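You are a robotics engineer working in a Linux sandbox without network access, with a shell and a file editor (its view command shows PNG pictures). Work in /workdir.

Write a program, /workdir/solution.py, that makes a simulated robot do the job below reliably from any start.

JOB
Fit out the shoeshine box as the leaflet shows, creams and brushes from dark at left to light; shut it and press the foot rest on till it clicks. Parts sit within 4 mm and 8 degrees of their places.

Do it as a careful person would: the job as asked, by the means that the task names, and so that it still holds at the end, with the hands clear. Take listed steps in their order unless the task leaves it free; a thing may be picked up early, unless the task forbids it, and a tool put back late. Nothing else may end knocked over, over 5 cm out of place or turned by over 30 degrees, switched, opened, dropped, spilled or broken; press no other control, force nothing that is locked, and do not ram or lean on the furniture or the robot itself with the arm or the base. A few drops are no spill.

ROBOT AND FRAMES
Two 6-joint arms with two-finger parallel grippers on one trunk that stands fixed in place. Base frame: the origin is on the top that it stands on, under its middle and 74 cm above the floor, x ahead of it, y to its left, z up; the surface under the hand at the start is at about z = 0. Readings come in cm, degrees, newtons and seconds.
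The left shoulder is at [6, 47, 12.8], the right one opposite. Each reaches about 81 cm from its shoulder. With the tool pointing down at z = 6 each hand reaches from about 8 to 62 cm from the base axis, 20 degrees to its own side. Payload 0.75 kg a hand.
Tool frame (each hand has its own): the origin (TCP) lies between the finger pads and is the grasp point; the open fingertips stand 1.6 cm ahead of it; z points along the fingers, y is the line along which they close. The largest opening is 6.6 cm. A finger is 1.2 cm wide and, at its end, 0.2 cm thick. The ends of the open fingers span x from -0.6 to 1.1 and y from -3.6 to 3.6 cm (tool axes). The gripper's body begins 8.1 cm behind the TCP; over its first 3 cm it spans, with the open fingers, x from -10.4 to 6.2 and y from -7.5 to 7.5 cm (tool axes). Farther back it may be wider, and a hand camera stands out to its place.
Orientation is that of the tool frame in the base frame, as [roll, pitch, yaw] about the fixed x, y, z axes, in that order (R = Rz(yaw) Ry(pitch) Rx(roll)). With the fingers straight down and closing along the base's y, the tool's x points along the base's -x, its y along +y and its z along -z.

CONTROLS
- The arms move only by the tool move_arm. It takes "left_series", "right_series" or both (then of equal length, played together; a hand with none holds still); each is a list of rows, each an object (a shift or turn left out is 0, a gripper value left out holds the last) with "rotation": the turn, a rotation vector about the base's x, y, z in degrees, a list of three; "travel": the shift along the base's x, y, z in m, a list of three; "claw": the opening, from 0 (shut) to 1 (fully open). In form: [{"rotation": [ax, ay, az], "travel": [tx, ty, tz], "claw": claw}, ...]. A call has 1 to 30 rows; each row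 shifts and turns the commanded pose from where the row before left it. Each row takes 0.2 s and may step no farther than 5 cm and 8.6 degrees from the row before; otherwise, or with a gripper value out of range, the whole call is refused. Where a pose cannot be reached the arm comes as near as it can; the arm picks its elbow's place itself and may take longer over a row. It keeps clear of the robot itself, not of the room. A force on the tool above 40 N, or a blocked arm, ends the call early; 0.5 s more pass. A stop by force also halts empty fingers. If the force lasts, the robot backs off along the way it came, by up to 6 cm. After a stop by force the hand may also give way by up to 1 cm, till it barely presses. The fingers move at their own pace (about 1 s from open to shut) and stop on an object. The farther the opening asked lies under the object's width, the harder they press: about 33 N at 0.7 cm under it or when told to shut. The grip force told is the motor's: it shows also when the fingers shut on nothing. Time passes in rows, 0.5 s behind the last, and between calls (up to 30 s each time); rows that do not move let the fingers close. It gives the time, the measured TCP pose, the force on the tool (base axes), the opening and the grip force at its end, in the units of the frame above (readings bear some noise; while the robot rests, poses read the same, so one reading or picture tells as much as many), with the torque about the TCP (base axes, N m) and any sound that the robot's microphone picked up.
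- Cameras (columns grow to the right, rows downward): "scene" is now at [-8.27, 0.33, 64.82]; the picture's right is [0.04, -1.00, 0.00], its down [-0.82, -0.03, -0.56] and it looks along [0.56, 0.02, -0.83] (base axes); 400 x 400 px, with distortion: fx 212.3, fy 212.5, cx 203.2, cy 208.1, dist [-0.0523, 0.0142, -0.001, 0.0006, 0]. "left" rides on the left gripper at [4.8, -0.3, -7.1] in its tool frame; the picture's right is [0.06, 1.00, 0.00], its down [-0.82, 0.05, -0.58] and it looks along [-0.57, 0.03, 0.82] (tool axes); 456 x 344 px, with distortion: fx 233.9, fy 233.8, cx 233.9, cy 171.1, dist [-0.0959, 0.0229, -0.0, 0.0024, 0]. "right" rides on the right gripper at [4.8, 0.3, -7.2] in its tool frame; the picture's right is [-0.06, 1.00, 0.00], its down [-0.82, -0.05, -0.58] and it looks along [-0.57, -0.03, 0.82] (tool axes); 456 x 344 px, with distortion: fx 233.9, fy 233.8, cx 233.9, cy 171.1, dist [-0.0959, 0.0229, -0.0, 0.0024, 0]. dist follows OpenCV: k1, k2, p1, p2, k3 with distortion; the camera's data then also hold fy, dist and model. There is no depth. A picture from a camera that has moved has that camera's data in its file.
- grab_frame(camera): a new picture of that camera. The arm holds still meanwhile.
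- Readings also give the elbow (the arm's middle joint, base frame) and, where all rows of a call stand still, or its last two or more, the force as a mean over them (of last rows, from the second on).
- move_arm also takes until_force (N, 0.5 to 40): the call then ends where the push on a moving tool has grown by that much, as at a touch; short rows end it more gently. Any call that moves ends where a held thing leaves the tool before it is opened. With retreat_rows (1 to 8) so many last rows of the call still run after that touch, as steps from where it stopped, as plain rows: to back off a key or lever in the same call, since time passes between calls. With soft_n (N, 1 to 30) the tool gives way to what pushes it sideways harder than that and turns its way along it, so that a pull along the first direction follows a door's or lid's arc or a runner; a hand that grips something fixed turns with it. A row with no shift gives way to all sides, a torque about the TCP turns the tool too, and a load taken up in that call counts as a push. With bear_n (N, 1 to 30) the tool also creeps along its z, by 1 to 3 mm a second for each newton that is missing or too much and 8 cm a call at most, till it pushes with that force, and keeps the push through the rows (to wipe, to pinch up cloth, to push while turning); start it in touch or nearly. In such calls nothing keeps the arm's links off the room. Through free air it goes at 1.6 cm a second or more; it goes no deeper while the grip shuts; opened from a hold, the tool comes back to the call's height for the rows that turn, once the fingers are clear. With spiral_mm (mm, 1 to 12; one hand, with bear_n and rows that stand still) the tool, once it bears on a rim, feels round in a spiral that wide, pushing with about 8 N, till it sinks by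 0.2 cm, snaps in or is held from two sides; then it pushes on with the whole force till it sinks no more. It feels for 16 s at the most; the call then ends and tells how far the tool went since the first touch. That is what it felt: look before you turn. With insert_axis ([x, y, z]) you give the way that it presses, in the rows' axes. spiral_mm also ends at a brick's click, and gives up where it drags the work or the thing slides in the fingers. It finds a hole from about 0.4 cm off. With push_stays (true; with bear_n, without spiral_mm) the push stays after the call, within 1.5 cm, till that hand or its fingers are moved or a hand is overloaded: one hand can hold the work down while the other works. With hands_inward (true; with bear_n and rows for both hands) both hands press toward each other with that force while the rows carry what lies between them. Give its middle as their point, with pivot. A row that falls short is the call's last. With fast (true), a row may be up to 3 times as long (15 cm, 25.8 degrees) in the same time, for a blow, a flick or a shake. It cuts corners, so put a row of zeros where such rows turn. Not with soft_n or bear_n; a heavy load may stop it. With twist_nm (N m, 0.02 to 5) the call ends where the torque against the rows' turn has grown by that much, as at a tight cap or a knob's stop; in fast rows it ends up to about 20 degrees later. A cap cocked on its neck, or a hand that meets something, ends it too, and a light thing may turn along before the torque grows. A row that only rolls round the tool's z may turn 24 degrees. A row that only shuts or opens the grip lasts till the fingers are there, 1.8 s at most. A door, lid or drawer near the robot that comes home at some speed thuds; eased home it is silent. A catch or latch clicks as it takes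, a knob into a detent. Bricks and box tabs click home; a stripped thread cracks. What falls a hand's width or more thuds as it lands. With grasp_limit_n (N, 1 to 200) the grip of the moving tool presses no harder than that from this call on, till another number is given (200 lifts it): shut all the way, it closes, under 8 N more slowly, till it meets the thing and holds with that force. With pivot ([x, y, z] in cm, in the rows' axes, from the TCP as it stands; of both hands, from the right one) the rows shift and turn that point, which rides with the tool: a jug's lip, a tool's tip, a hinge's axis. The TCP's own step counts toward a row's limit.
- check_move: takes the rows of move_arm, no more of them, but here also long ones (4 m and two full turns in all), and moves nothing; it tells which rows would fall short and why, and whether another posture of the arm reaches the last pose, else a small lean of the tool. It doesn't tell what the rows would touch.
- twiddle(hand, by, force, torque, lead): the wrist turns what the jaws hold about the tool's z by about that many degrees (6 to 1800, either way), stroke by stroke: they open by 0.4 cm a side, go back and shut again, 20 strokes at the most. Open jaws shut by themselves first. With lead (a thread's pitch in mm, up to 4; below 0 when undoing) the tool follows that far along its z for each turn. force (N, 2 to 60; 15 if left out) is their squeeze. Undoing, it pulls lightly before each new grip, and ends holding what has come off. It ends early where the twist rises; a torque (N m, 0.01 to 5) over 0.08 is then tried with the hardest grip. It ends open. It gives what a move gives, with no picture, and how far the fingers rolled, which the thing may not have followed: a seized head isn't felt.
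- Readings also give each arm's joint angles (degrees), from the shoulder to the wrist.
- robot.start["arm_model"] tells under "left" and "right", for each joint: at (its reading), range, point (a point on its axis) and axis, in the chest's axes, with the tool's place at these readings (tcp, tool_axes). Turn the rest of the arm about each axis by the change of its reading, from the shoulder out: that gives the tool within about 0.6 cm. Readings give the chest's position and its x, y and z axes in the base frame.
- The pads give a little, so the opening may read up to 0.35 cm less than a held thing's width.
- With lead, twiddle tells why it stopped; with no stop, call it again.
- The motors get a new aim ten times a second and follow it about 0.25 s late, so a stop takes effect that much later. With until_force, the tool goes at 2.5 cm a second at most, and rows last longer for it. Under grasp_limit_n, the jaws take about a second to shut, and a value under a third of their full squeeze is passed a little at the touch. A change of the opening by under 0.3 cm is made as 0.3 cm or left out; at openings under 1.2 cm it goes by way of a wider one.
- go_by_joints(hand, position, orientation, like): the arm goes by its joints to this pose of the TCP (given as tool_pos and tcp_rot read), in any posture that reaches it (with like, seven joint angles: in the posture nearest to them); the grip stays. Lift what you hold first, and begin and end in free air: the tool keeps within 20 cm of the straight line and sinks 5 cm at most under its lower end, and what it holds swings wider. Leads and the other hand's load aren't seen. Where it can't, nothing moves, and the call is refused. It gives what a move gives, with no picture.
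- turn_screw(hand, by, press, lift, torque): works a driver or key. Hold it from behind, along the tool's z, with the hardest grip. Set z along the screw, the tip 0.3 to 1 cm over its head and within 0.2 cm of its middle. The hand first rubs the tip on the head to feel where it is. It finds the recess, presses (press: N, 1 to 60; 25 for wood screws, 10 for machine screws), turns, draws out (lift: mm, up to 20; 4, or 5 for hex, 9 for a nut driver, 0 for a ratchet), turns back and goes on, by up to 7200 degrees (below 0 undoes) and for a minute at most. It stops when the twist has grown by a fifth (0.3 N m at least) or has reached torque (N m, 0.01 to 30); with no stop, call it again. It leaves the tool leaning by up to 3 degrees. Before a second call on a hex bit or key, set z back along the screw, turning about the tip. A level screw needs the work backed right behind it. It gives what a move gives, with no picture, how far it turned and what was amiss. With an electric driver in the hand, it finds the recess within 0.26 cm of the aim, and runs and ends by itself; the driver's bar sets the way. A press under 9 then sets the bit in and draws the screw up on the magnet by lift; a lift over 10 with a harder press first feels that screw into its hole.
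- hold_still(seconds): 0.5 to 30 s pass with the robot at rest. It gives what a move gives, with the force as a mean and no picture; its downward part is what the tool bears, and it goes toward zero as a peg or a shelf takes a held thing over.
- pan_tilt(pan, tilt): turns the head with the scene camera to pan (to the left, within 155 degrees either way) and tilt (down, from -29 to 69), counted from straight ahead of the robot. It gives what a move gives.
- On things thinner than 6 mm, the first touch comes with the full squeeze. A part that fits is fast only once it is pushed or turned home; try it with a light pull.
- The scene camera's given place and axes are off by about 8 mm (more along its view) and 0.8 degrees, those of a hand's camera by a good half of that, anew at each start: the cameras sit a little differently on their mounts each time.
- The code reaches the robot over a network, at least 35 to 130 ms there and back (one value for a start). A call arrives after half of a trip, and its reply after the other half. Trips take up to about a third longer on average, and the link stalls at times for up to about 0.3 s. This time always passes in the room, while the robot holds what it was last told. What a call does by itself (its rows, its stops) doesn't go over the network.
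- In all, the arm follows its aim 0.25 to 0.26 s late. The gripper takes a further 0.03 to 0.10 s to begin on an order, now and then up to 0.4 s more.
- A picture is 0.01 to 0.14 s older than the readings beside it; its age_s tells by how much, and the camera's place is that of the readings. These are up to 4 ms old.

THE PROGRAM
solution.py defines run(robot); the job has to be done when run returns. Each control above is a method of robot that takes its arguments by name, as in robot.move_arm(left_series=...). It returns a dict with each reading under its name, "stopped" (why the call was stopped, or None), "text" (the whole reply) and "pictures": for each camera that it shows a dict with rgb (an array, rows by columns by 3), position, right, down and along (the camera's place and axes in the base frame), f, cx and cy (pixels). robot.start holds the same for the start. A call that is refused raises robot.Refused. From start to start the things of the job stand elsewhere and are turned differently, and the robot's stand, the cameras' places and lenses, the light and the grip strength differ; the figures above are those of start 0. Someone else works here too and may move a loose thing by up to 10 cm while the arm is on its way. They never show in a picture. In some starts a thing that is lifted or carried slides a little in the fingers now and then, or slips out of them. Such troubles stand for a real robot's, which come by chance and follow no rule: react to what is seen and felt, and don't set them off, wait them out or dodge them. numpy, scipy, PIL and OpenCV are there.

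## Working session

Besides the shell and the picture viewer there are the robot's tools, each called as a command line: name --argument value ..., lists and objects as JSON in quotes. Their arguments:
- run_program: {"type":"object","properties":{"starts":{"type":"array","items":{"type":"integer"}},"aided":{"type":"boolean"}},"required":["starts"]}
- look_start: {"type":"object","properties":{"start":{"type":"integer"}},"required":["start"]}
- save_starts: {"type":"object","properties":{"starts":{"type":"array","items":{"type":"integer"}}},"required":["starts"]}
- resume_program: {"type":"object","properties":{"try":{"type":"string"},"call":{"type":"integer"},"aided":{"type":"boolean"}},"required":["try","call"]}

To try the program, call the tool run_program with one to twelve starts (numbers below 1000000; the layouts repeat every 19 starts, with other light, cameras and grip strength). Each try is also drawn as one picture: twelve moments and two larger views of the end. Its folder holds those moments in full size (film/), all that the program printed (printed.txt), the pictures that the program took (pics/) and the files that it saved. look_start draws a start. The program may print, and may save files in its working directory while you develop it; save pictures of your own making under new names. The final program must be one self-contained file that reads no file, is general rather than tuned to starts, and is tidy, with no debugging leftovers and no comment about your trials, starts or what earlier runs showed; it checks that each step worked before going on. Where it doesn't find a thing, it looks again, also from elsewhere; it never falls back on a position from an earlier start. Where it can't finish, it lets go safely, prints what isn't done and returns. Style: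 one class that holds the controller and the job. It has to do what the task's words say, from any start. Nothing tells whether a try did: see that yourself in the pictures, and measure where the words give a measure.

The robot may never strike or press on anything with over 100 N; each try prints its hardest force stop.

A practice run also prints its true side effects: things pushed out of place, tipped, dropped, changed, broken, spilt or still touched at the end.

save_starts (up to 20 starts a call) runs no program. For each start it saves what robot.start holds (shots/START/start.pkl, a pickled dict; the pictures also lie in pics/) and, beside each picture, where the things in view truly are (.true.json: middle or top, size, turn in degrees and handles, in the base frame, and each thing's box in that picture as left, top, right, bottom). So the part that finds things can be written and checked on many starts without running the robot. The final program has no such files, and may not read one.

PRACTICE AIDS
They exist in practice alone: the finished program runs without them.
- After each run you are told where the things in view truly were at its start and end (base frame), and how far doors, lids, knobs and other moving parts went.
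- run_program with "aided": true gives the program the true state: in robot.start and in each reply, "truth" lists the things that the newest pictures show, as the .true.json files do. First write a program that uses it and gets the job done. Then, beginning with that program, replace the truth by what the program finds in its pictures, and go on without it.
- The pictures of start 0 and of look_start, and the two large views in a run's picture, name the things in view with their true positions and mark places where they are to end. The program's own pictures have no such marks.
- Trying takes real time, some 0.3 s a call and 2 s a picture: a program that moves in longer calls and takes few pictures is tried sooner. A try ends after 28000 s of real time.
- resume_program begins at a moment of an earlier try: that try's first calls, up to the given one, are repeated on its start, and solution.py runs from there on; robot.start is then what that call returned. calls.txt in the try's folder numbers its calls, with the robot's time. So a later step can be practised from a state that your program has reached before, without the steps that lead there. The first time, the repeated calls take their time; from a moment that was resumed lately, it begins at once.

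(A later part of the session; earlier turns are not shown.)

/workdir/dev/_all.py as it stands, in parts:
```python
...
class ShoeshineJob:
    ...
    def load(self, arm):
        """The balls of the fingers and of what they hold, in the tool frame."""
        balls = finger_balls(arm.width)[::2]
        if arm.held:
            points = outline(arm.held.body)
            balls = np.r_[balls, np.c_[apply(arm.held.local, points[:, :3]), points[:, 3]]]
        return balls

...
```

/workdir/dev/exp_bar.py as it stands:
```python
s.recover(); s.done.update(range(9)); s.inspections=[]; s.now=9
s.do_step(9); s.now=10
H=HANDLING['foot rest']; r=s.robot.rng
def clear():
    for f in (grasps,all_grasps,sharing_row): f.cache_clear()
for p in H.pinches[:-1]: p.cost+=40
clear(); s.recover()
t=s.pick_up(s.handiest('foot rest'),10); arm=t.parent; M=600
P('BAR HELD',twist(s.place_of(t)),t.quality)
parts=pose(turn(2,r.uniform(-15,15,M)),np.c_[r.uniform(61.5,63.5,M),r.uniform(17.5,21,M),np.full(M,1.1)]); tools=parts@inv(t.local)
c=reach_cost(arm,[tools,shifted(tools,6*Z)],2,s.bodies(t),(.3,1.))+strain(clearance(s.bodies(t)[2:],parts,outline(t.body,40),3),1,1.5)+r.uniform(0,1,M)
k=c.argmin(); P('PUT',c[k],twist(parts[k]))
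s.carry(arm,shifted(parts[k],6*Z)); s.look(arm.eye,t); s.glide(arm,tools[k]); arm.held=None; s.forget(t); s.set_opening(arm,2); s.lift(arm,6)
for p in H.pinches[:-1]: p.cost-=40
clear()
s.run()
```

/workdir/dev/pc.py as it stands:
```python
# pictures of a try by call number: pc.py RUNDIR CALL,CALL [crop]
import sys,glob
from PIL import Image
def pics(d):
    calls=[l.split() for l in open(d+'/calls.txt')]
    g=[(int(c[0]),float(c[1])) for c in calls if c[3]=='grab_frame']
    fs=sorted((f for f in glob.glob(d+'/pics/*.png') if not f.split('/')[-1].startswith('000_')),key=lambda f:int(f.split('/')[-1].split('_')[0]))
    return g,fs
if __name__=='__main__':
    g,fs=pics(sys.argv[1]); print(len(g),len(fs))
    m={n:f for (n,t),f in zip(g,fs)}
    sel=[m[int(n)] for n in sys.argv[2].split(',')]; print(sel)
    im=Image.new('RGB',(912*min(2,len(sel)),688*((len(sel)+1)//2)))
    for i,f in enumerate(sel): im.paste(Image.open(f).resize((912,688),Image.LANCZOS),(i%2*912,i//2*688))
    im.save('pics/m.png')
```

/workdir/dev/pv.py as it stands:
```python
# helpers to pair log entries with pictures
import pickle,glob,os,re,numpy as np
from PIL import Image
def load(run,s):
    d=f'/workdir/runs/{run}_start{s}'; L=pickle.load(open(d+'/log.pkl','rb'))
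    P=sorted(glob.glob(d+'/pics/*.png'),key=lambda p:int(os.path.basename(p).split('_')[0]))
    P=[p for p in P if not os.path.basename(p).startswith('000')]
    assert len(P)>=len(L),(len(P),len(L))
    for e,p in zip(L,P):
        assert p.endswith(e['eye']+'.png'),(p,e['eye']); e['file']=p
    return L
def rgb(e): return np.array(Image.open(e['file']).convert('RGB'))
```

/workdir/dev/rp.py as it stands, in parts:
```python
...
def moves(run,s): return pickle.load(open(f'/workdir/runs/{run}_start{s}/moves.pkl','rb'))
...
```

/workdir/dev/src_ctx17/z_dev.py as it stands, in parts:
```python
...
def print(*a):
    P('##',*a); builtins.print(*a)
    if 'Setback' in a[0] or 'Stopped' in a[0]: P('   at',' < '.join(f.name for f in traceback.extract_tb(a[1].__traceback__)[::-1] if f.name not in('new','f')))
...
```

run_program --starts '[142,5,12,60]' --aided true

```text
start 142: the program ran to its end; ended at 1165 s after 344 calls; force stops 1, the hardest at 48 N; side effects: none; picture: runs/055_start142/film.png
truly, at the start (base frame, cm): long divider middle [63.0, -1.0, 2.9], turned 90.0 degrees; short divider middle [39.0, 21.0, 2.9], turned 90.0 degrees; short divider middle [39.0, 26.0, 2.9], turned 90.0 degrees; short divider middle [39.0, 31.0, 2.9], turned 90.0 degrees; black shoe cream middle [49.0, 30.5, 3.5], turned 90.0 degrees; brown shoe cream middle [49.0, 38.5, 3.5], turned 90.0 degrees; white shoe cream middle [49.0, 22.5, 3.5], turned 90.0 degrees; black shine brush middle [63.2, 37.5, 2.6], turned 90.0 degrees; cream shine brush middle [56.0, 37.5, 2.6], turned 90.0 degrees; round dauber middle [56.5, 21.0, 5.5], turned 90.0 degrees; round dauber middle [56.5, 27.0, 5.5], turned 90.0 degrees; shoe horn middle [39.0, 39.0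, 6.2], turned 90.0 degrees; shoeshine lid middle [50.5, -29.8, 3.7], turned 180.0 degrees; foot rest middle [63.3, 23.1, 2.3], turned 90.0 degrees; shoeshine box leaflet middle [16.7, 3.8, 13.3], turned 87.0 degrees; shoeshine box middle [47.0, -0.2, 4.6], turned 90.0 degrees
truly, at the end (base frame, cm): long divider middle [63.0, -1.1, 2.9], turned 90.0 degrees; short divider middle [39.1, 21.0, 2.9], turned 90.0 degrees; short divider middle [38.0, 25.8, 2.9], turned 90.0 degrees; short divider middle [39.0, 31.0, 2.9], turned 90.0 degrees; black shoe cream middle [49.0, 30.5, 3.5], turned 90.0 degrees; brown shoe cream middle [49.0, 38.5, 3.5], turned 90.0 degrees; white shoe cream middle [49.3, 22.3, 3.5], turned 94.0 degrees; black shine brush middle [63.2, 37.4, 2.6], turned 90.0 degrees; cream shine brush middle [56.0, 37.5, 2.6], turned 90.0 degrees; round dauber middle [56.5, 21.0, 5.5], turned 90.0 degrees; round dauber middle [56.5, 27.0, 5.5], turned 90.0 degrees; shoe horn middle [39.0, 39.0, 6.2], turned 90.0 degrees; shoeshine lid middle [46.9, -0.6, 10.4], turned 90.0 degrees; foot rest middle [41.3, 23.6, 3.3], turned 178.0 degrees; yellow t-shirt middle [32.6, -56.4, 3.2], its own corners (two of the hem, then the upper outer ends) [[41.4, -55.6, 0.2], [34.1, -56.9, 0.1], [28.1, -46.6, 0.1], [38.5, -64.0, 0.1]], the middle of its top edge [23.9, -54.1, 0.2], 22% lying open
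Setback: no way to get the foot rest to its place
Setback: the fingers do not get around the foot rest
Setback: no way to get the foot rest to its place
Setback: no way to get the foot rest to its place
Setback: the fingers missed the foot rest
Setback: the fingers missed the foot rest
Setback: not where it was: foot rest
Setback: the left arm was stopped: stopped in row 1 (left hand): the force on the tool passed its limit at 48 N (the readings are from after the stop); the commanded pose is now the measured one
Setback: the fingers missed the foot rest
Not done: the long divider is not in its place.
Not done: the short divider is not in its place.
Not done: the short divider is not in its place.
Not done: the short divider is not in its place.
Not done: the black cream is not in its place.
Not done: the brown cream is not in its place.
Not done: the white cream is not in its place.
Not done: the black brush is not in its place.
Not done: the cream brush is not in its place.
Not done: the foot rest is not in its place.
Not done: the dauber is not in its place.
Not done: the dauber is not in its place.
Not done: the shoe horn is not in its place.

start 5: the program did not end by itself; ended at 387 s after 195 calls; force stops 0; side effects: none; picture: runs/055_start5/film.png
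truly, at the start (base frame, cm): long divider middle [63.0, -1.0, 2.9], turned 90.0 degrees; short divider middle [39.0, 21.0, 2.9], turned 90.0 degrees; short divider middle [39.0, 26.0, 2.9], turned 90.0 degrees; short divider middle [39.0, 31.0, 2.9], turned 90.0 degrees; black shoe cream middle [49.0, 30.5, 3.5], turned 90.0 degrees; brown shoe cream middle [49.0, 38.5, 3.5], turned 90.0 degrees; white shoe cream middle [49.0, 22.5, 3.5], turned 90.0 degrees; black shine brush middle [63.2, 37.5, 2.6], turned 90.0 degrees; cream shine brush middle [56.0, 37.5, 2.6], turned 90.0 degrees; round dauber middle [56.5, 21.0, 5.5], turned 90.0 degrees; round dauber middle [56.5, 27.0, 5.5], turned 90.0 degrees; shoe horn middle [39.0, 39.0, 6.2], turned 90.0 degrees; shoeshine lid middle [50.5, -29.8, 3.7], turned 180.0 degrees; foot rest middle [63.3, 23.1, 2.3], turned 90.0 degrees; shoeshine box leaflet middle [20.6, 4.3, 13.3], turned 86.0 degrees; shoeshine box middle [47.0, -0.2, 4.6], turned 90.0 degrees
truly, at the end (base frame, cm): long divider middle [63.0, -1.0, 2.9], turned 90.0 degrees; short divider middle [39.0, 21.0, 2.9], turned 90.0 degrees; short divider middle [39.0, 26.0, 2.9], turned 90.0 degrees; short divider middle [39.0, 31.0, 2.9], turned 90.0 degrees; black shoe cream middle [49.0, 30.5, 3.5], turned 90.0 degrees; brown shoe cream middle [49.0, 38.5, 3.5], turned 90.0 degrees; white shoe cream middle [49.0, 22.5, 3.5], turned 90.0 degrees; black shine brush middle [63.2, 37.5, 2.6], turned 90.0 degrees; cream shine brush middle [56.0, 37.5, 2.6], turned 90.0 degrees; round dauber middle [56.5, 21.0, 5.5], turned 90.0 degrees; round dauber middle [56.5, 27.0, 5.5], turned 91.0 degrees; shoe horn middle [39.0, 39.0, 6.2], turned 90.0 degrees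; shoeshine lid middle [46.9, -0.5, 10.4], turned 90.0 degrees; foot rest middle [46.9, -0.3, 13.5], turned 90.0 degrees; shoeshine box middle [47.0, -0.2, 4.6], turned 90.0 degrees; blue work board middle [50.5, 4.0, 1.6], turned 90.0 degrees

start 12: the program ran to its end; ended at 240 s after 102 calls; force stops 0; side effects: none; picture: runs/055_start12/film.png
truly, at the start (base frame, cm): long divider middle [63.0, -1.0, 2.9], turned 90.0 degrees; short divider middle [39.0, 21.0, 2.9], turned 90.0 degrees; short divider middle [39.0, 26.0, 2.9], turned 90.0 degrees; short divider middle [39.0, 31.0, 2.9], turned 90.0 degrees; black shoe cream middle [49.0, 30.5, 3.5], turned 90.0 degrees; brown shoe cream middle [49.0, 38.5, 3.5], turned 90.0 degrees; white shoe cream middle [49.0, 22.5, 3.5], turned 90.0 degrees; black shine brush middle [63.2, 37.5, 2.6], turned 90.0 degrees; cream shine brush middle [56.0, 37.5, 2.6], turned 90.0 degrees; round dauber middle [56.5, 21.0, 5.5], turned 90.0 degrees; round dauber middle [56.5, 27.0, 5.5], turned 90.0 degrees; shoe horn middle [39.0, 39.0, 6.2], turned 90.0 degrees; shoeshine lid middle [50.5, -29.8, 3.7], turned 180.0 degrees; foot rest middle [63.3, 23.1, 2.3], turned 90.0 degrees; shoeshine box leaflet middle [19.5, 10.4, 13.3], turned 93.0 degrees; shoeshine box middle [47.0, -0.2, 4.6], turned 90.0 degrees
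truly, at the end (base frame, cm): long divider middle [63.0, -1.0, 2.9], turned 90.0 degrees; short divider middle [39.0, 21.0, 2.9], turned 90.0 degrees; short divider middle [39.0, 26.0, 2.9], turned 90.0 degrees; short divider middle [39.0, 31.0, 2.9], turned 90.0 degrees; black shoe cream middle [49.0, 30.5, 3.5], turned 90.0 degrees; brown shoe cream middle [49.0, 38.5, 3.5], turned 90.0 degrees; white shoe cream middle [49.0, 22.5, 3.5], turned 90.0 degrees; black shine brush middle [63.2, 37.5, 2.6], turned 90.0 degrees; cream shine brush middle [56.0, 37.5, 2.6], turned 90.0 degrees; round dauber middle [56.5, 21.0, 5.5], turned 90.0 degrees; round dauber middle [56.5, 27.0, 5.5], turned 90.0 degrees; shoe horn middle [39.0, 39.0, 6.2], turned 90.0 degrees; shoeshine lid middle [47.0, -0.5, 10.4], turned 90.0 degrees; foot rest middle [63.3, 23.1, 2.3], turned 90.0 degrees; blue work board middle [50.5, 4.0, 1.6], turned 90.0 degrees; shoeshine box middle [47.0, -0.2, 4.6], turned 90.0 degrees
ine 2441, in new
    r=old(self,*a,**k)
  File "solution.py", line 1916, in take_hold
    self.check_scene()
    ~~~~~~~~~~~~~~~~^^
  File "solution.py", line 1629, in check_scene
    raise RuntimeError("not where it was: " + ", ".join(self.in_doubt()))
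RuntimeError: not where it was: short divider

start 60: the program did not end by itself; ended at 477 s after 227 calls; force stops 0; side effects: none; picture: runs/055_start60/film.png
truly, at the start (base frame, cm): long divider middle [63.0, -1.0, 2.9], turned 90.0 degrees; short divider middle [39.0, 21.0, 2.9], turned 90.0 degrees; short divider middle [39.0, 26.0, 2.9], turned 90.0 degrees; short divider middle [39.0, 31.0, 2.9], turned 90.0 degrees; black shoe cream middle [49.0, 30.5, 3.5], turned 90.0 degrees; brown shoe cream middle [49.0, 38.5, 3.5], turned 90.0 degrees; white shoe cream middle [49.0, 22.5, 3.5], turned 90.0 degrees; black shine brush middle [63.2, 37.5, 2.6], turned 90.0 degrees; cream shine brush middle [56.0, 37.5, 2.6], turned 90.0 degrees; round dauber middle [56.5, 21.0, 5.5], turned 90.0 degrees; round dauber middle [56.5, 27.0, 5.5], turned 90.0 degrees; shoe horn middle [39.0, 39.0, 6.2], turned 90.0 degrees; shoeshine lid middle [50.5, -29.8, 3.7], turned 180.0 degrees; foot rest middle [63.3, 23.1, 2.3], turned 90.0 degrees; shoeshine box middle [47.0, -0.2, 4.6], turned 90.0 degrees; shoeshine box leaflet middle [19.4, 11.5, 13.3], turned 94.0 degrees
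truly, at the end (base frame, cm): long divider middle [63.0, -1.0, 2.9], turned 90.0 degrees; short divider middle [39.0, 21.0, 2.9], turned 90.0 degrees; short divider middle [39.0, 26.0, 2.9], turned 90.0 degrees; short divider middle [39.0, 31.0, 2.9], turned 90.0 degrees; black shoe cream middle [49.0, 30.5, 3.5], turned 90.0 degrees; brown shoe cream middle [49.0, 38.5, 3.5], turned 90.0 degrees; white shoe cream middle [49.0, 22.5, 3.5], turned 90.0 degrees; black shine brush middle [63.2, 37.5, 2.6], turned 90.0 degrees; cream shine brush middle [56.0, 37.5, 2.6], turned 90.0 degrees; round dauber middle [56.6, 21.0, 5.5], turned 91.0 degrees; round dauber middle [56.5, 27.0, 5.5], turned 90.0 degrees; shoe horn middle [39.0, 39.0, 6.2], turned 90.0 degrees; shoeshine lid middle [47.0, -0.5, 10.4], turned 90.0 degrees; foot rest middle [47.0, -0.4, 13.5], turned 90.0 degrees; shoeshine box middle [47.0, -0.2, 4.6], turned 90.0 degrees; blue work board middle [50.5, 4.0, 1.6], turned 90.0 degrees
```

```bash
cd /workdir && cp dev/clean_v4.py solution.py; for s in 5 60 142; do echo == $s; awk '/STEP 9/{f=1} f' runs/055_start$s/dev.txt | awk '/BAR HELD|holds.*left/{g=1} g' | grep -vE '^    (glide|wiggle|nudge |before|nudged)|  look.*None bad: \[\]' | cut -c1-200 | head -70; done
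```

```text
== 5
 holds 94 left width 0.55 miss [ 0.17  0.05 -0.09  0.11  0.39  0.13]
  look 96 left box None | q 0.63 [63.35 23.37  2.78  0.24  0.51  0.71] bad: []
BAR HELD [63.35 23.37  2.78  0.24  0.51  0.71] 0.6318493003363335
PUT 0.3257897857293727 [ 63.36  20.25   1.1    0.     0.   -12.18]
  look 98 left box None | q 0.68 [ 63.54  20.31   8.09  -0.19  -1.32 -11.85] bad: []
 forget 99 foot rest [ 63.3  20.3   0.9  -0.1  -0.1 -11.9]
RECOVER 101
  hint [63.3 20.2  2.3]
  hint [63.3 20.2  2.3]
 adopt 110 left foot rest [ 63.3  20.2   0.9  -0.    0.  -12.3] together sc223 c[63.3 20.2  2.3] tilt 0 TRUE [([62.9, 20.0, 2.3], 0)]
STEP 10 foot rest call 110 clock 235.2 cpu 56
 plan left 15.68 p[62.8 18.3  5.1] z[ 0.33 -0.07 -0.94] cam[-0.9  0.2 -0.3] [-29.  52.  44.   6.  65. -18.]
  look 114 left box None | q 0.55 [ 63.29  20.22   0.91  -0.     0.07 -11.85] bad: []
  look 116 left box None | q 0.55 [ 63.3   20.24   0.89   0.07   0.21 -12.21] bad: []
  shut 120 left 0.55
 holds 120 left width 0.55 miss [ 0.24  0.08 -0.16  0.06  0.93  0.28]
  look 122 left box None | q 0.64 [ 63.02  20.46   3.11   0.21   0.35 -11.43] bad: []
 forget 124 foot rest [61.9 26.3  1.2 -0.2 -0.1  6.4]
RECOVER 126
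  hint [61.8 26.3  2.3]
  hint [61.8 26.3  2.3]
 adopt 135 left foot rest [61.8 26.2  0.9 -0.  -0.   6. ] together sc153 c[61.8 26.2  2.3] tilt 0 TRUE [([61.5, 26.1, 2.3], 0)]
 plan left 3.54 p[61.6 28.7  3.5] z[ 0.01 -0.64 -0.77] cam[-0.   0.8 -0.6] [ -6.  50.  56. -42.  73.  96.]
  look 140 left box 0.65 | q 0.53 [61.81 26.32  0.93 -0.1  -0.01  6.16] bad: ['short divider']
  look 142 left box 0.62 | q 0.48 [61.81 26.33  0.93 -0.16  0.    6.15] bad: []
  shut 144 left 5.1
 holds 144 left width 5.1 miss [ 0.16 -0.03  0.11 -2.75 -0.2  -3.94]
  look 146 left box 0.63 | q 0.37 [61.49 26.35  3.09  1.46 -0.09  1.63] bad: []
 put left [0.  0.  0.3 0.  0.  0. ] p[47.3  1.9 14.9] z[-0.02 -0.66 -0.75] cam[ 0.   0.7 -0.7] [-37.  36.  60. -38.  62.  65.]
  look 150 right box 0.55 | q 0.62 [ 0.19 -0.15  3.96 -2.95  0.03  1.56] bad: []
  look 151 left box None | q 0.43 [ 0.2  -0.01  3.88 -2.93  0.3   2.01] bad: []
  look 154 right box 0.54 | q 0.52 [-0.07  0.01  2.4   0.17  0.58  0.17] bad: []
  look 155 left box None | q 0.44 [0.02 0.09 2.36 0.08 0.66 0.3 ] bad: []
  look 159 right box 0.55 | q 0.53 [ 0.02 -0.2   1.13 -0.21 -0.65  0.14] bad: []
  look 160 left box None | q 0.45 [ 0.14 -0.1   1.08 -0.14 -0.5   0.24] bad: []
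  look 162 right box 0.55 | q 0.56 [-0.04 -0.19  1.11 -1.11 -0.72  0.17] bad: []
  look 163 left box None | q 0.45 [ 0.09 -0.11  1.07 -0.96 -0.63  0.25] bad: []
  look 165 right box 0.56 | q 0.56 [ 0.02 -0.19  1.09 -1.06 -0.66  0.48] bad: []
  look 166 left box None | q 0.45 [ 0.13 -0.12  1.06 -1.16 -0.62  0.51] bad: []
  look 168 right box 0.55 | q 0.64 [-0.08  0.11  0.3  -0.31 -0.01 -0.91] bad: []
  look 169 left box None | q 0.44 [ 0.02  0.19  0.24 -0.63  0.06 -0.75] bad: []
  felt True h 0.28 box [47.41 -0.31  0.01]
  look 173 right box 0.55 | q 0.66 [-0.05  0.14  0.08  0.17  0.28  1.03] bad: []
  look 174 left box None | q 0.51 [-0.03  0.07  0.15 -0.56  0.22  0.56] bad: []
  sits True 0.33 [-0.03  0.07  0.15 -0.56  0.22  0.56]
  look 179 left box None | q 0.53 [-0.03  0.09  0.15 -0.38  0.16  0.52] bad: []
  shut 180 left 0.0
    press 183 [46.57 -0.07 16.22] F [4.6, -4.4, 2.8]
    press 184 [46.59 -0.1  16.21] F [4.0, -4.9, 4.7]
    press 185 [46.59 -0.09 16.2 ] F [3.0, -3.3, 6.5]
    press 186 [46.65 -0.12 16.18] F [2.2, -1.7, 8.4]
    press 187 [46.65 -0.12 16.16] F [1.5, -1.1, 9.1]
    press 188 [46.64 -0.11 16.15] F [-0.2, 0.1, 11.0]
    press 189 [46.71 -0.17 16.15] F [-1.2, 2.2, 12.9]
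    press 190 [46.7  -0.16 16.13] F [-0.8, 1.3, 13.4]
    press 191 [46.71 -0.16 16.12] F [-1.8, 2.7, 16.4]
    press 192 [46.8  -0.24 16.11] F [-3.4, 5.2, 19.1]
    press 193 [46.86 -0.35 16.09] F [-3.8, 4.5, 22.0]
  !! 194 move_arm None heard: snap [[-4.1, 4.7, 20.7], [0.8, 0.4, -0.3]]
    press 194 [46.91 -0.42 16.02] F [-4.1, 4.7, 20.7]
    press 195 [46.29  0.1  21.1 ] F [-5.4, 5.8, -2.4]
STEP 11 dauber call 195 clock 386.7 cpu 83
END 195 386.7 83
== 60
 holds 110 left width 0.55 miss [ 0.12  0.04 -0.24  0.2   0.3   0.02]
  look 112 left box None | q 0.59 [63.82 22.98  2.17  0.76  0.71 -0.43] bad: []
BAR HELD [63.82 22.98  2.17  0.76  0.71 -0.43] 0.5912295819271486
PUT 0.4840597132056761 [ 63.32  20.92   1.1    0.     0.   -13.78]
  look 114 left box None | q 0.68 [ 63.49  20.98   7.86  -0.11  -0.72 -13.65] bad: []
 forget 115 foot rest [ 63.4  20.9   1.6  -0.2  -0.6 -13.8]
RECOVER 117
  hint [63.3 21.   2.3]
  hint [63.4 21.   2.3]
 adopt 127 left foot rest [ 63.4  20.9   0.9  -0.   -0.  -13. ] together sc214 c[63.4 20.9  2.3] tilt 0 TRUE [([62.5, 21.1, 2.3], 0)]
STEP 10 foot rest call 127 clock 278.7 cpu 59
 plan left 15.63 p[62.9 19.   5.1] z[ 0.33 -0.08 -0.94] cam[-0.9  0.2 -0.3] [-28.  51.  46.   6.  64. -16.]
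  look 131 left box None | q 0.51 [ 63.43  20.92   0.9   -0.02   0.01 -12.87] bad: []
  look 133 left box None | q 0.55 [ 63.45  20.92   0.87   0.08   0.1  -13.06] bad: []
  shut 137 left 0.55
 holds 137 left width 0.55 miss [ 0.08  0.15 -0.26 -0.14  0.37 -0.17]
  look 139 left box None | q 0.70 [ 63.24  21.18   2.98   0.7    0.92 -12.83] bad: []
 forget 141 foot rest [ 61.7  18.1   2.5   0.1  -1.3 -52.5]
RECOVER 143
  hint [61.7 18.1  2.1]
  look 153 right box None | None None bad: ['cream brush']
  hint [61.7 18.1  2.3]
 adopt 156 left foot rest [ 61.7  18.1   0.9  -0.   -0.  -52.6] together sc229 c[61.7 18.1  2.3] tilt 0 TRUE [([60.8, 18.2, 2.3], 0)]
 plan left 22.39 p[60.7 16.1  5.1] z[ 0.21 -0.27 -0.94] cam[-0.6  0.7 -0.3] [-27.  50.  47.  -9.  65.  28.]
  look 160 left box 0.75 | q 0.52 [ 61.64  18.01   0.91   0.01  -0.08 -52.47] bad: []
  look 162 left box 0.68 | q 0.51 [ 61.65  18.01   0.9   -0.03  -0.19 -52.39] bad: []
  shut 165 left 0.55
 holds 165 left width 0.55 miss [ 0.21 -0.18 -0.28  0.4   0.6  -0.1 ]
  look 167 left box 0.77 | q 0.64 [ 61.51  18.01   2.83   0.19  -0.1  -52.29] bad: []
 way 2.56 p[ 1.3 -2.   4.1] z[ 0.34 -0.   -0.94] cam[-0.9  0.  -0.3] -> p[ 0.  -3.8  1.1] z[ 0.    0.94 -0.34] cam[0.  0.3 0.9] at [ 44.   9.  15. -18.  -9. -51.]
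  look 169 left box 0.51 | q 0.62 [ -4.52   9.64   3.01 -17.98  -9.53 -50.19] bad: []
 plan right 2.56 p[40.2  7.2 16.9] z[ 0.74  0.44 -0.51] cam[0.3 0.5 0.8] [  67.   31.   75.  -60.   36. -124.]
  look 173 right box 0.67 | q 0.37 [ -4.53   9.62   2.96 -17.84  -9.56 -50.18] bad: []
  look 175 right box 0.66 | q 0.59 [ -4.63   9.56   2.98 -18.02  -9.41 -50.87] bad: []
  shut 177 right 4.26
 holds 177 right width 4.26 miss [ 0.1   0.09 -0.1  -0.03 -0.12 -0.12]
  look 180 left box 0.52 | q 0.58 [ -4.61   9.67   2.93 -18.77  -8.83 -50.19] bad: []
 put right [0.  0.  0.3 0.  0.  0. ] p[47.5 -4.4 13.3] z[ 0.02  0.94 -0.33] cam[0.  0.3 0.9] [30. 33. 86. 87. 54. 67.]
  look 187 left box 0.84 | q 0.64 [-0.51 -0.58  1.81 -3.24  1.17  0.61] bad: []
  look 188 right box None | q 0.41 [-0.63 -0.56  1.82 -3.21  1.51  0.8 ] bad: []
  look 191 left box 0.83 | q 0.66 [-0.11  0.02  2.55  0.17 -0.34  0.27] bad: []
  look 192 right box None | q 0.41 [-0.09 -0.06  2.5   0.41 -0.37  0.29] bad: ['brown cream']
  look 196 left box 0.84 | q 0.50 [-0.07  0.05  0.69 -0.8   0.24  0.07] bad: []
  look 197 right box None | q 0.41 [-0.03  0.    0.63 -0.7   0.22  0.02] bad: []
  look 199 left box None | q 0.66 [ 0.01  0.15  0.15 -0.4  -0.04  0.45] bad: []
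  look 200 right box None | q 0.43 [ 0.03  0.08  0.13 -0.63 -0.1   0.37] bad: []
  felt True h 0.29 box [47.56 -0.6  -0.94]
  look 204 left box 0.85 | q 0.66 [-0.08  0.11  0.15 -0.43  0.03 -0.43] bad: []
  look 205 right box None | q 0.55 [-0.01  0.11  0.11 -0.31  0.01 -0.01] bad: []
  sits True 0.33 [-0.01  0.11  0.11 -0.31  0.01 -0.01]
  look 211 right box None | q 0.50 [-0.03  0.13  0.09 -0.07 -0.02  0.38] bad: ['lid']
  shut 212 right 0.0
    press 215 [47.17 -0.8  16.31] F [4.2, 4.7, 2.5]
    press 216 [47.17 -0.81 16.3 ] F [3.0, 5.4, 4.6]
    press 217 [47.18 -0.8  16.3 ] F [2.6, 2.2, 6.6]
    press 218 [47.22 -0.76 16.32] F [3.1, 1.9, 7.7]
    press 219 [47.21 -0.78 16.31] F [1.0, 1.7, 9.2]
    press 220 [47.21 -0.79 16.31] F [1.0, -0.4, 10.5]
    press 221 [47.24 -0.77 16.31] F [-0.8, -1.9, 13.1]
    press 222 [47.3  -0.73 16.31] F [-1.6, -2.3, 14.6]
    press 223 [47.35 -0.69 16.32] F [-3.0, -2.3, 16.1]
    press 224 [47.36 -0.65 16.28] F [-3.1, -3.5, 19.2]
    press 225 [47.44 -0.58 16.3 ] F [-4.1, -3.7, 21.3]
  !! 226 move_arm None heard: snap [[-0.2, 0.0, -0.5], [-3.8, -4.3, 23.4]]
    press 226 [47.55 -0.46 16.2 ] F [-3.8, -4.3, 23.4]
    press 227 [46.89 -0.82 21.11] F [-4.6, -5.8, -2.5]
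STEP 11 dauber call 227 clock 476.7 cpu 85
END 227 476.7 85
== 142
 holds 101 left width 0.56 miss [ 0.12 -0.02 -0.24 -0.44  0.1  -0.06]
  look 103 left box None | q 0.65 [63.12 24.1   3.03  0.23  0.71  0.94] bad: []
BAR HELD [63.12 24.1   3.03  0.23  0.71  0.94] 0.648818676629336
PUT 0.3116124238743573 [61.58 17.89  1.1   0.    0.   -4.99]
  look 105 left box None | q 0.70 [61.71 17.96  8.18 -0.31 -1.84 -5.2 ] bad: []
 forget 106 foot rest [61.6 17.9  0.9  0.2 -0.5 -4.8]
RECOVER 108
  hint [61.6 18.   2.3]
  hint [61.6 18.   2.3]
 adopt 117 left foot rest [61.6 18.   0.9 -0.  -0.  -4.8] together sc229 c[61.6 18.   2.3] tilt 0 TRUE [([61.4, 17.2, 2.3], 0)]
STEP 10 foot rest call 117 clock 247.2 cpu 60
 plan left 15.24 p[60.4 16.1  5.1] z[ 0.34 -0.03 -0.94] cam[-0.9  0.1 -0.3] [-33.  49.  48.  10.  65. -31.]
  look 121 left box None | q 0.58 [61.59 17.95  0.89 -0.02  0.06 -4.5 ] bad: []
  look 123 left box 0.84 | q 0.52 [61.56 17.95  0.88 -0.03  0.16 -4.44] bad: []
  shut 126 left 0.56
 holds 126 left width 0.56 miss [-0.03  0.02 -0.22 -0.07  0.05  0.05]
  look 128 left box None | q 0.66 [61.14 18.13  2.86  0.13  0.75 -3.65] bad: []
 forget 130 foot rest [40.9 25.3  3.  -2.6 -0.4 73.5]
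RECOVER 132
  hint [41.7 23.1  2.3]
  hint [41.2 23.5  3.6]
  hint [41.1 23.5  3.4]
 adopt 147 left foot rest [ 41.2  24.8   4.   88.2 -86.1  49.5] together sc152 c[41.2 23.5  3.4] tilt 117 TRUE [([41.1, 22.9, 3.4], 117)]
## Setback: no way to get the foot rest to its place
   at pick_up < fetch < do_step < work
RECOVER 147
 forget 148 foot rest [ 41.2  24.8   4.   88.2 -86.1  49.5]
  hint [41.2 23.5  3.4]
  hint [41.2 23.6  3.4]
  hint [41.  23.7  3.5]
 adopt 159 left foot rest [ 41.1  24.6   4.6 101.7 -97.9  39.7] together sc91 c[41.1 23.7  3.7] tilt 134 TRUE [([41.1, 22.9, 3.4], 117)]
STEP 10 foot rest call 159 clock 394.5 cpu 122
 plan left 9.36 p[42.9 24.3  4.8] z[ 0.48 -0.51 -0.71] cam[0.9 0.3 0.4] [ -24.    8.  131.  -95.   16. -128.]
  look 163 left box 0.84 | q 0.41 [ 41.2   24.63   4.54 101.61 -97.78  39.46] bad: []
  look 165 left box 0.84 | q 0.38 [ 41.12  24.64   4.56 101.93 -97.31  39.62] bad: []
## Setback: the fingers do not get around the foot rest
   at take_hold < pick_up < fetch < do_step < work
RECOVER 169
 forget 171 foot rest [ 41.1  24.6   4.6 101.9 -97.3  39.6]
  hint [39.3 24.1  1.4]
  hint [41.1 23.7  3.6]
  hint [40.3 23.8  3.6]
  hint [41.1 23.9  3.4]
  hint [41.2 23.6  4.2]
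  hint [41.2 23.7  3.9]
  hint [41.1 23.6  3.3]
  hint [41.9 23.3  2.3]
  hint [41.1 23.6  3.9]
 adopt 203 right foot rest [ 41.2  24.8   4.   88.4 -86.9  49.5] together sc156 c[41.1 23.6  3.4] tilt 117 TRUE [([41.1, 22.9, 3.4], 117)]
STEP 10 foot rest call 203 clock 599.5 cpu 225
## Setback: no way to get the foot rest to its place
   at pick_up < fetch < do_step < work
RECOVER 203
 forget 204 foot rest [ 41.2  24.8   4.   88.4 -86.9  49.5]
  hint [41.3 23.8  3.8]
  hint [41.3 23.6  4. ]
 adopt 215 left foot rest [ 41.2  24.8   4.   88.6 -87.1  48.4] together sc131 c[41.1 23.6  3.4] tilt 118 TRUE [([41.1, 22.9, 3.4], 117)]
STEP 10 foot rest call 215 clock 658.6 cpu 254
## Setback: no way to get the foot rest to its place
   at pick_up < fetch < do_step < work
RECOVER 215
 forget 216 foot rest [ 41.2  24.8   4.   88.6 -87.1  48.4]
  hint [41.5 23.3  3.7]
  hint [38.8 23.7  5.8]
  hint [40.3 23.6  4.2]
 adopt 228 right foot rest [  41.1   24.     5.2  118.7 -111.9   22.2] together sc87 c[41.1 23.5  4. ] tilt 158 TRUE [([41.1, 22.9, 3.4], 117)]
STEP 10 foot rest call 228 clock 731.2 cpu 295
 plan left 4.46 p[43.9 24.2  5.2] z[ 0.18 -0.36 -0.92] cam[-1.  -0.1 -0.2] [-25.  14. 111. -23.  39. -14.]
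  look 233 left box 0.86 | q 0.38 [  40.98   23.94    4.9   119.46 -109.61   23.5 ] bad: []
  look 235 left box 0.87 | q 0.41 [  41.     24.02    4.93  119.33 -109.42   22.8 ] bad: []
```

```bash
cd /workdir && awk '/holds 126/{f=1} f' runs/055_start142/dev.txt | head -12 | cut -c1-200; cat dev/rp.py | head -40; python3 - <<'E'
import pickle,numpy as np
np.set_printoptions(precision=2,suppress=True,linewidth=200)
L=pickle.load(open('/workdir/runs/055_start142/log.pkl','rb'))
for e in L:
    if e['n'] in(128,):
        for k,b,T,q in e['things']:
            if k in('short divider','foot rest','white cream','stand'): print(k,T[:3,3],np.degrees(np.arctan2(T[1,0],T[0,0])).round(),q)
for m in pickle.load(open('/workdir/runs/055_start142/moves.pkl','rb')):
    if 127<=m[0]<=133: print(m[0],m[1],m[5],m[8])
E
python3 dev/pc.py runs/055_start142 136,139 || true
```

```text
 holds 126 left width 0.56 miss [-0.03  0.02 -0.22 -0.07  0.05  0.05]
  look 128 left box None | q 0.66 [61.14 18.13  2.86  0.13  0.75 -3.65] bad: []
 forget 130 foot rest [40.9 25.3  3.  -2.6 -0.4 73.5]
RECOVER 132
  look 134 scene box 0.79 | None None bad: []
  look 137 left box 0.80 | None None bad: []
  hint [41.7 23.1  2.3]
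  look 139 left box 0.90 | None None bad: []
  hint [41.2 23.5  3.6]
  look 143 right box 0.81 | None None bad: []
  hint [41.1 23.5  3.4]
  look 147 left box 0.84 | None None bad: []
exec(open('/workdir/dev/lib.py').read())
from pv import load,rgb
ALL={**SHAPES,**{'+'+k:v for k,v in STANDS.items()}}
def unname(n): return STANDS[n[1:]] if n[0]=='+' else shape(SHAPES[n[1:]].solids+STANDS[n[1:]].solids) if n[0]=='*' else SHAPES[n]
def restore(run,s,n):
    job=ShoeshineJob.__new__(ShoeshineJob); job.__dict__=pickle.load(open(f'/workdir/runs/{run}_start{s}/ckpt{n}.pkl','rb'))
    for t in job.nodes:
        if hasattr(t,'body'): t.body=unname(t.body)
    return job
def moves(run,s): return pickle.load(open(f'/workdir/runs/{run}_start{s}/moves.pkl','rb'))
def entry(run,s,n,_c={}):
    if (run,s) not in _c: _c[run,s]=load(run,s)
    return min(_c[run,s],key=lambda e:abs(e['n']-n))
def entry_cam(e): return camera({**e['pic'],'rgb':rgb(e)})
def entry_items(e,without=()):
    W=inv(e['C']); items=[(unname(b),T) for i,(k,b,T,f) in enumerate(e['things']) if i not in without]
    for n,(q,w,P,F,U,*_) in zip(HANDS,e['arms']):
        g=.06 if n==e['eye'] else .25
        b=[(fingers_shape(round(w,1),g),P),(link_shape(PALM,3*g),P),(link_shape(FOREARM,6*g),F),(link_shape(UPPER_ARM,6*g),U)]
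        items+=b[:1] if n==e['eye'] else b
    return [(b,W@T) for b,T in items]
def overlay(e,kinds,box=None,sc=2,gamma=1.0):
    cam=entry_cam(e); pts=[]
    for i,(k,b,T,q) in enumerate(e['things']):
        if k in kinds: pts.append((trace(cam,unname(b),inv(e['C'])@T,entry_items(e,[i])).pixel,(0,255,0)))
    im=(255*(rgb(e)/255.)**gamma).astype(np.uint8)
    return crop(im,*(box or (0,0,im.shape[1],im.shape[0])),sc,0,pts)
NAMES={'black brush':'black shine brush','cream brush':'cream shine brush','black cream':'black shoe cream','brown cream':'brown shoe cream','white cream':'white shoe cream','long divider':'long divider','lid':'shoeshine lid','foot rest':'foot rest','shoe horn':'shoe horn','dauber':'round dauber','short divider':'short divider'}
def true_boxes(L):
    """true box pose per entry (carried on from the last sight)"""
    B=at(47,-.5,.9); out=[]
    for e in L:
        T={t['name']:t for t in e['truth'] or []}
        if 'shoeshine box' in T: t=T['shoeshine box']; B=at(*t['centre'][:2],.9,t['yaw']-90)@at(0,-.3)
        elif 'long divider' in T and abs(T['long divider']['centre'][2]-3.7)<.05: t=T['long divider']; B=at(*t['centre'][:2],.9,t['yaw']-90)
        out.append(B)
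    return out
def est(e,kind): return [(i,T,q) for i,(k,b,T,q) in enumerate(e['things']) if k==kind]
short divider [63.31  0.1   0.88] 1.0 None
white cream [49.07 23.23  0.91] 135.0 None
short divider [39.02 21.66  0.91] 90.0 None
short divider [38.96 31.48  0.91] 91.0 None
stand [63.28 -0.17  0.89] 1.0 None
stand [38.98 21.67  0.91] 90.0 None
stand [56.6  21.77  0.91] -12.0 0.8438275871197503
stand [56.58 27.79  0.91] 127.0 None
stand [63.31 -0.25  0.91] 1.0 0.5920209168104089
stand [39.04 39.61  0.91] 0.0 None
stand [39.05 31.58  0.91] 90.0 None
foot rest [61.14 18.13  2.86] -4.0 0.6557033192213659
127 left foot rest [-0.04 -0.62 -0.64  0.46 -0.21  0.06]
129 left foot rest [ 0.06  0.12  1.17 -0.24 -0.46 -0.26]
130 left foot rest [1.19 0.85 0.74 0.02 0.93 0.03]
132 left None [-0.92 -0.5  -1.11  0.08 -0.52  0.55]
133 left None [ 0.29  0.38  0.68 -0.46 -0.7   0.11]
121 121Traceback (most recent call last):
  File "/workdir/dev/pc.py", line 12, in <module>
    sel=[m[int(n)] for n in sys.argv[2].split(',')]; print(sel)
         ~^^^^^^^^
KeyError: 136
```

```bash
cd /workdir && ls -d runs/*/dev.txt | wc -l; grep -H "found short divider" runs/*/dev.txt | awk '{ if ($5 !~ /^\[3[89]/ && $6 !~ /^3[89]/) print }' | head -30; echo; grep -E "adopt|found|forget" runs/055_start142/dev.txt | head -42 | cut -c1-140; echo; grep -E "adopt|found short|forget|bad: \['" runs/055_start12/dev.txt | tail -22 | cut -c1-140
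```

```text
133
runs/019_start41/dev.txt: found short divider [ 40.   31.  -90.7] votes 0
runs/025_start60/dev.txt: found short divider [ 40.   25.9 -90.7] votes 0
runs/025_start60/dev.txt: found short divider [ 40.   31.  -90.8] votes 0
runs/027_start79/dev.txt: found short divider [40.1 26.  89.1] votes 0
runs/027_start79/dev.txt: found short divider [40.  20.9 89.1] votes 0
runs/027_start79/dev.txt: found short divider [40.2 31.  89.1] votes 0
runs/031_start85/dev.txt: found short divider [63.3  6.6  1. ] votes 0
runs/055_start12/dev.txt: found short divider [63.1  6.7  0.2] votes 0
runs/055_start142/dev.txt: found short divider [63.3 -0.2  0.5] votes 0

 adopt 8 scene board [50.5  3.6 -0.   0.  -0.   0.3] q0.60 g1.1 sh0.98 sc63
 adopt 8 scene leaflet [16.7  3.8 -0.  -0.  -0.  -3. ] q0.58 g3.8 sh0.97 sc111
 adopt 8 scene box [47.  -0.6  0.9  0.   0.  -0.1] q0.64 g2.1 sh0.96 sc58
 adopt 8 scene lid [ 50.8 -29.9   0.9   0.    0.   89.6] q0.75 g2.4 sh1.00 sc68
 adopt 10 left short divider [64.3 -0.7  0.9 -0.  -0.   1.6] q0.50 g2.4 sh0.69 sc20
 adopt 12 left cream brush [55.8 38.2  0.9  0.  -0.   0.3] q0.77 g3.4 sh0.61 sc108
 adopt 12 left black brush [63.  38.3  0.9  0.   0.   1.3] q0.83 g3.1 sh0.67 sc105
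 adopt 12 left white cream [ 48.8  23.1   0.9  -0.    0.  134.5] q0.74 g4.3 sh0.88 sc92
 adopt 12 left brown cream [ 48.7  39.1   0.9   0.    0.  127.2] q0.81 g2.2 sh1.00 sc91
 adopt 12 left black cream [48.8 31.1  0.9  0.  -0.  58. ] q0.79 g2.0 sh1.00 sc74
 adopt 12 left short divider [38.9 21.5  0.9 -0.   0.  90.6] q0.71 g2.6 sh0.58 sc63
 adopt 12 left foot rest [63.1 23.9  0.9 -0.   0.  -0.2] q0.64 g2.5 sh1.00 sc51
 adopt 12 left dauber [ 56.4  21.5   0.9   0.   -0.  -12.2] q0.67 g2.5 sh0.99 sc43
 adopt 12 left dauber [ 56.2  27.8   0.9  -0.   -0.  127.1] q0.69 g1.6 sh1.00 sc33
 adopt 25 right long divider [63.2 -0.4  0.9  0.  -0.   0.4] q0.68 g2.0 sh0.98 sc72
 adopt 30 left shoe horn [39.  39.7  0.9 -0.   0.   0.8] q0.85 g1.6 sh0.76 sc76
 adopt 30 left short divider [39.  31.6  0.9 -0.  -0.  90.2] q0.71 g2.3 sh1.00 sc57
 found board [50.7  4.6  0.2] votes 0
 found leaflet [16.8  4.3 -2.4] votes 0
 found box [47.2  0.   0.3] votes 109
 found lid [ 50.8 -29.3  89.9] votes 0
 found short divider [63.3 -0.2  0.5] votes 0
 found cream brush [56.  38.2  0.4] votes 0
 found black brush [63.2 38.2  0.6] votes 0
 found white cream [ 49.1  23.1 134.3] votes 0
 found brown cream [ 49.   39.2 127.1] votes 0
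 found black cream [49.1 31.1 57.9] votes 0
 found short divider [39.1 21.5 90.4] votes 0
 found foot rest [63.4 23.8  0.2] votes 34
 found dauber [ 56.6  21.6 -12.3] votes 0
 found dauber [ 56.6  27.6 127. ] votes 0
 found long divider [63.2 -0.4  0.2] votes 34
 found shoe horn [39.  39.6  0.3] votes 0
 found short divider [39.  31.5 90.4] votes 0
 forget 45 lid [ 43.2 -29.1   1.2  -0.   -0.1  74.2]
 adopt 56 right lid [ 43.1 -28.9   0.9  -0.   -0.1  74.2] together sc603 c[ 43.1 -28.9   3.7] tilt 0 TRUE [([42.6, -29.3, 3.7], 0)]
 forget 106 foot rest [61.6 17.9  0.9  0.2 -0.5 -4.8]
 adopt 117 left foot rest [61.6 18.   0.9 -0.  -0.  -4.8] together sc229 c[61.6 18.   2.3] tilt 0 TRUE [([61.4, 17.2, 2.3], 0)]
 forget 130 foot rest [40.9 25.3  3.  -2.6 -0.4 73.5]
 adopt 147 left foot rest [ 41.2  24.8   4.   88.2 -86.1  49.5] together sc152 c[41.2 23.5  3.4] tilt 117 TRUE [([41.1, 22.9, 3.4], 117)]
 forget 148 foot rest [ 41.2  24.8   4.   88.2 -86.1  49.5]
 adopt 159 left foot rest [ 41.1  24.6   4.6 101.7 -97.9  39.7] together sc91 c[41.1 23.7  3.7] tilt 134 TRUE [([41.1, 22.9, 3.4], 117)]

  look 12 left box 0.60 | None None bad: ['short divider']
 adopt 12 left cream brush [56.2 38.   0.9  0.  -0.   0.6] q0.68 g3.8 sh0.81 sc98
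 adopt 12 left white cream [ 49.2  22.9   0.9  -0.   -0.  -25.6] q0.64 g4.3 sh1.00 sc73
 adopt 12 left brown cream [ 49.1  38.9   0.9  -0.    0.  -40.1] q0.70 g2.2 sh1.00 sc67
 adopt 12 left black brush [63.5 38.1  0.9 -0.   0.   0.7] q0.68 g3.0 sh0.62 sc65
 adopt 12 left black cream [49.3 30.8  0.9  0.  -0.  51.3] q0.65 g2.0 sh1.00 sc49
 adopt 12 left foot rest [63.5 23.7  0.9  0.   0.   0.5] q0.53 g2.5 sh1.00 sc35
 adopt 12 left dauber [56.9 21.3  0.9  0.   0.  15.8] q0.56 g2.4 sh0.99 sc28
 adopt 12 left dauber [56.8 27.5  0.9  0.   0.  89.5] q0.59 g1.6 sh1.00 sc24
 adopt 15 right long divider [63.2 -1.   0.9 -0.  -0.  -0.4] q0.68 g2.3 sh0.70 sc48
  look 18 left box None | q 0.65 [56.29 37.36  0.9  -0.   -0.   -0.37] bad: ['short divider']
 adopt 20 left short divider [39.2 25.9  0.9  0.  -0.  89.6] q0.64 g2.8 sh0.55 sc48
  look 26 left box 0.64 | q 0.53 [39.14 25.77  0.91 -0.   -0.   89.63] bad: ['short divider']
 adopt 26 left short divider [39.1 20.8  0.9 -0.   0.  89.8] q0.52 g2.4 sh1.00 sc30
 adopt 26 left shoe horn [39.3 38.8  0.9  0.   0.  -0.4] q0.66 g1.7 sh0.64 sc28
 found short divider [63.1  6.7  0.2] votes 0
 found short divider [39.1 25.8 89.5] votes 0
 found short divider [39.1 20.7 89.5] votes 0
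 forget 46 lid [ 44.3 -30.2   1.2  -0.2  -0.4 -91.6]
 adopt 58 right lid [ 44.5 -30.3   0.9  -0.   -0.  -91.4] together sc489 c[ 44.5 -30.3   3.7] tilt 0 TRUE [([44.8, -29.7, 3.7], 0)]
 adopt 102 left short divider [67.1 21.7  0.9 -0.  -0.  -2.2] q0.58 g0.7 sh0.65 sc21
  look 102 left box None | q 0.55 [63.46 22.64  0.87 -0.    0.04 -0.18] bad: ['short divider']
```

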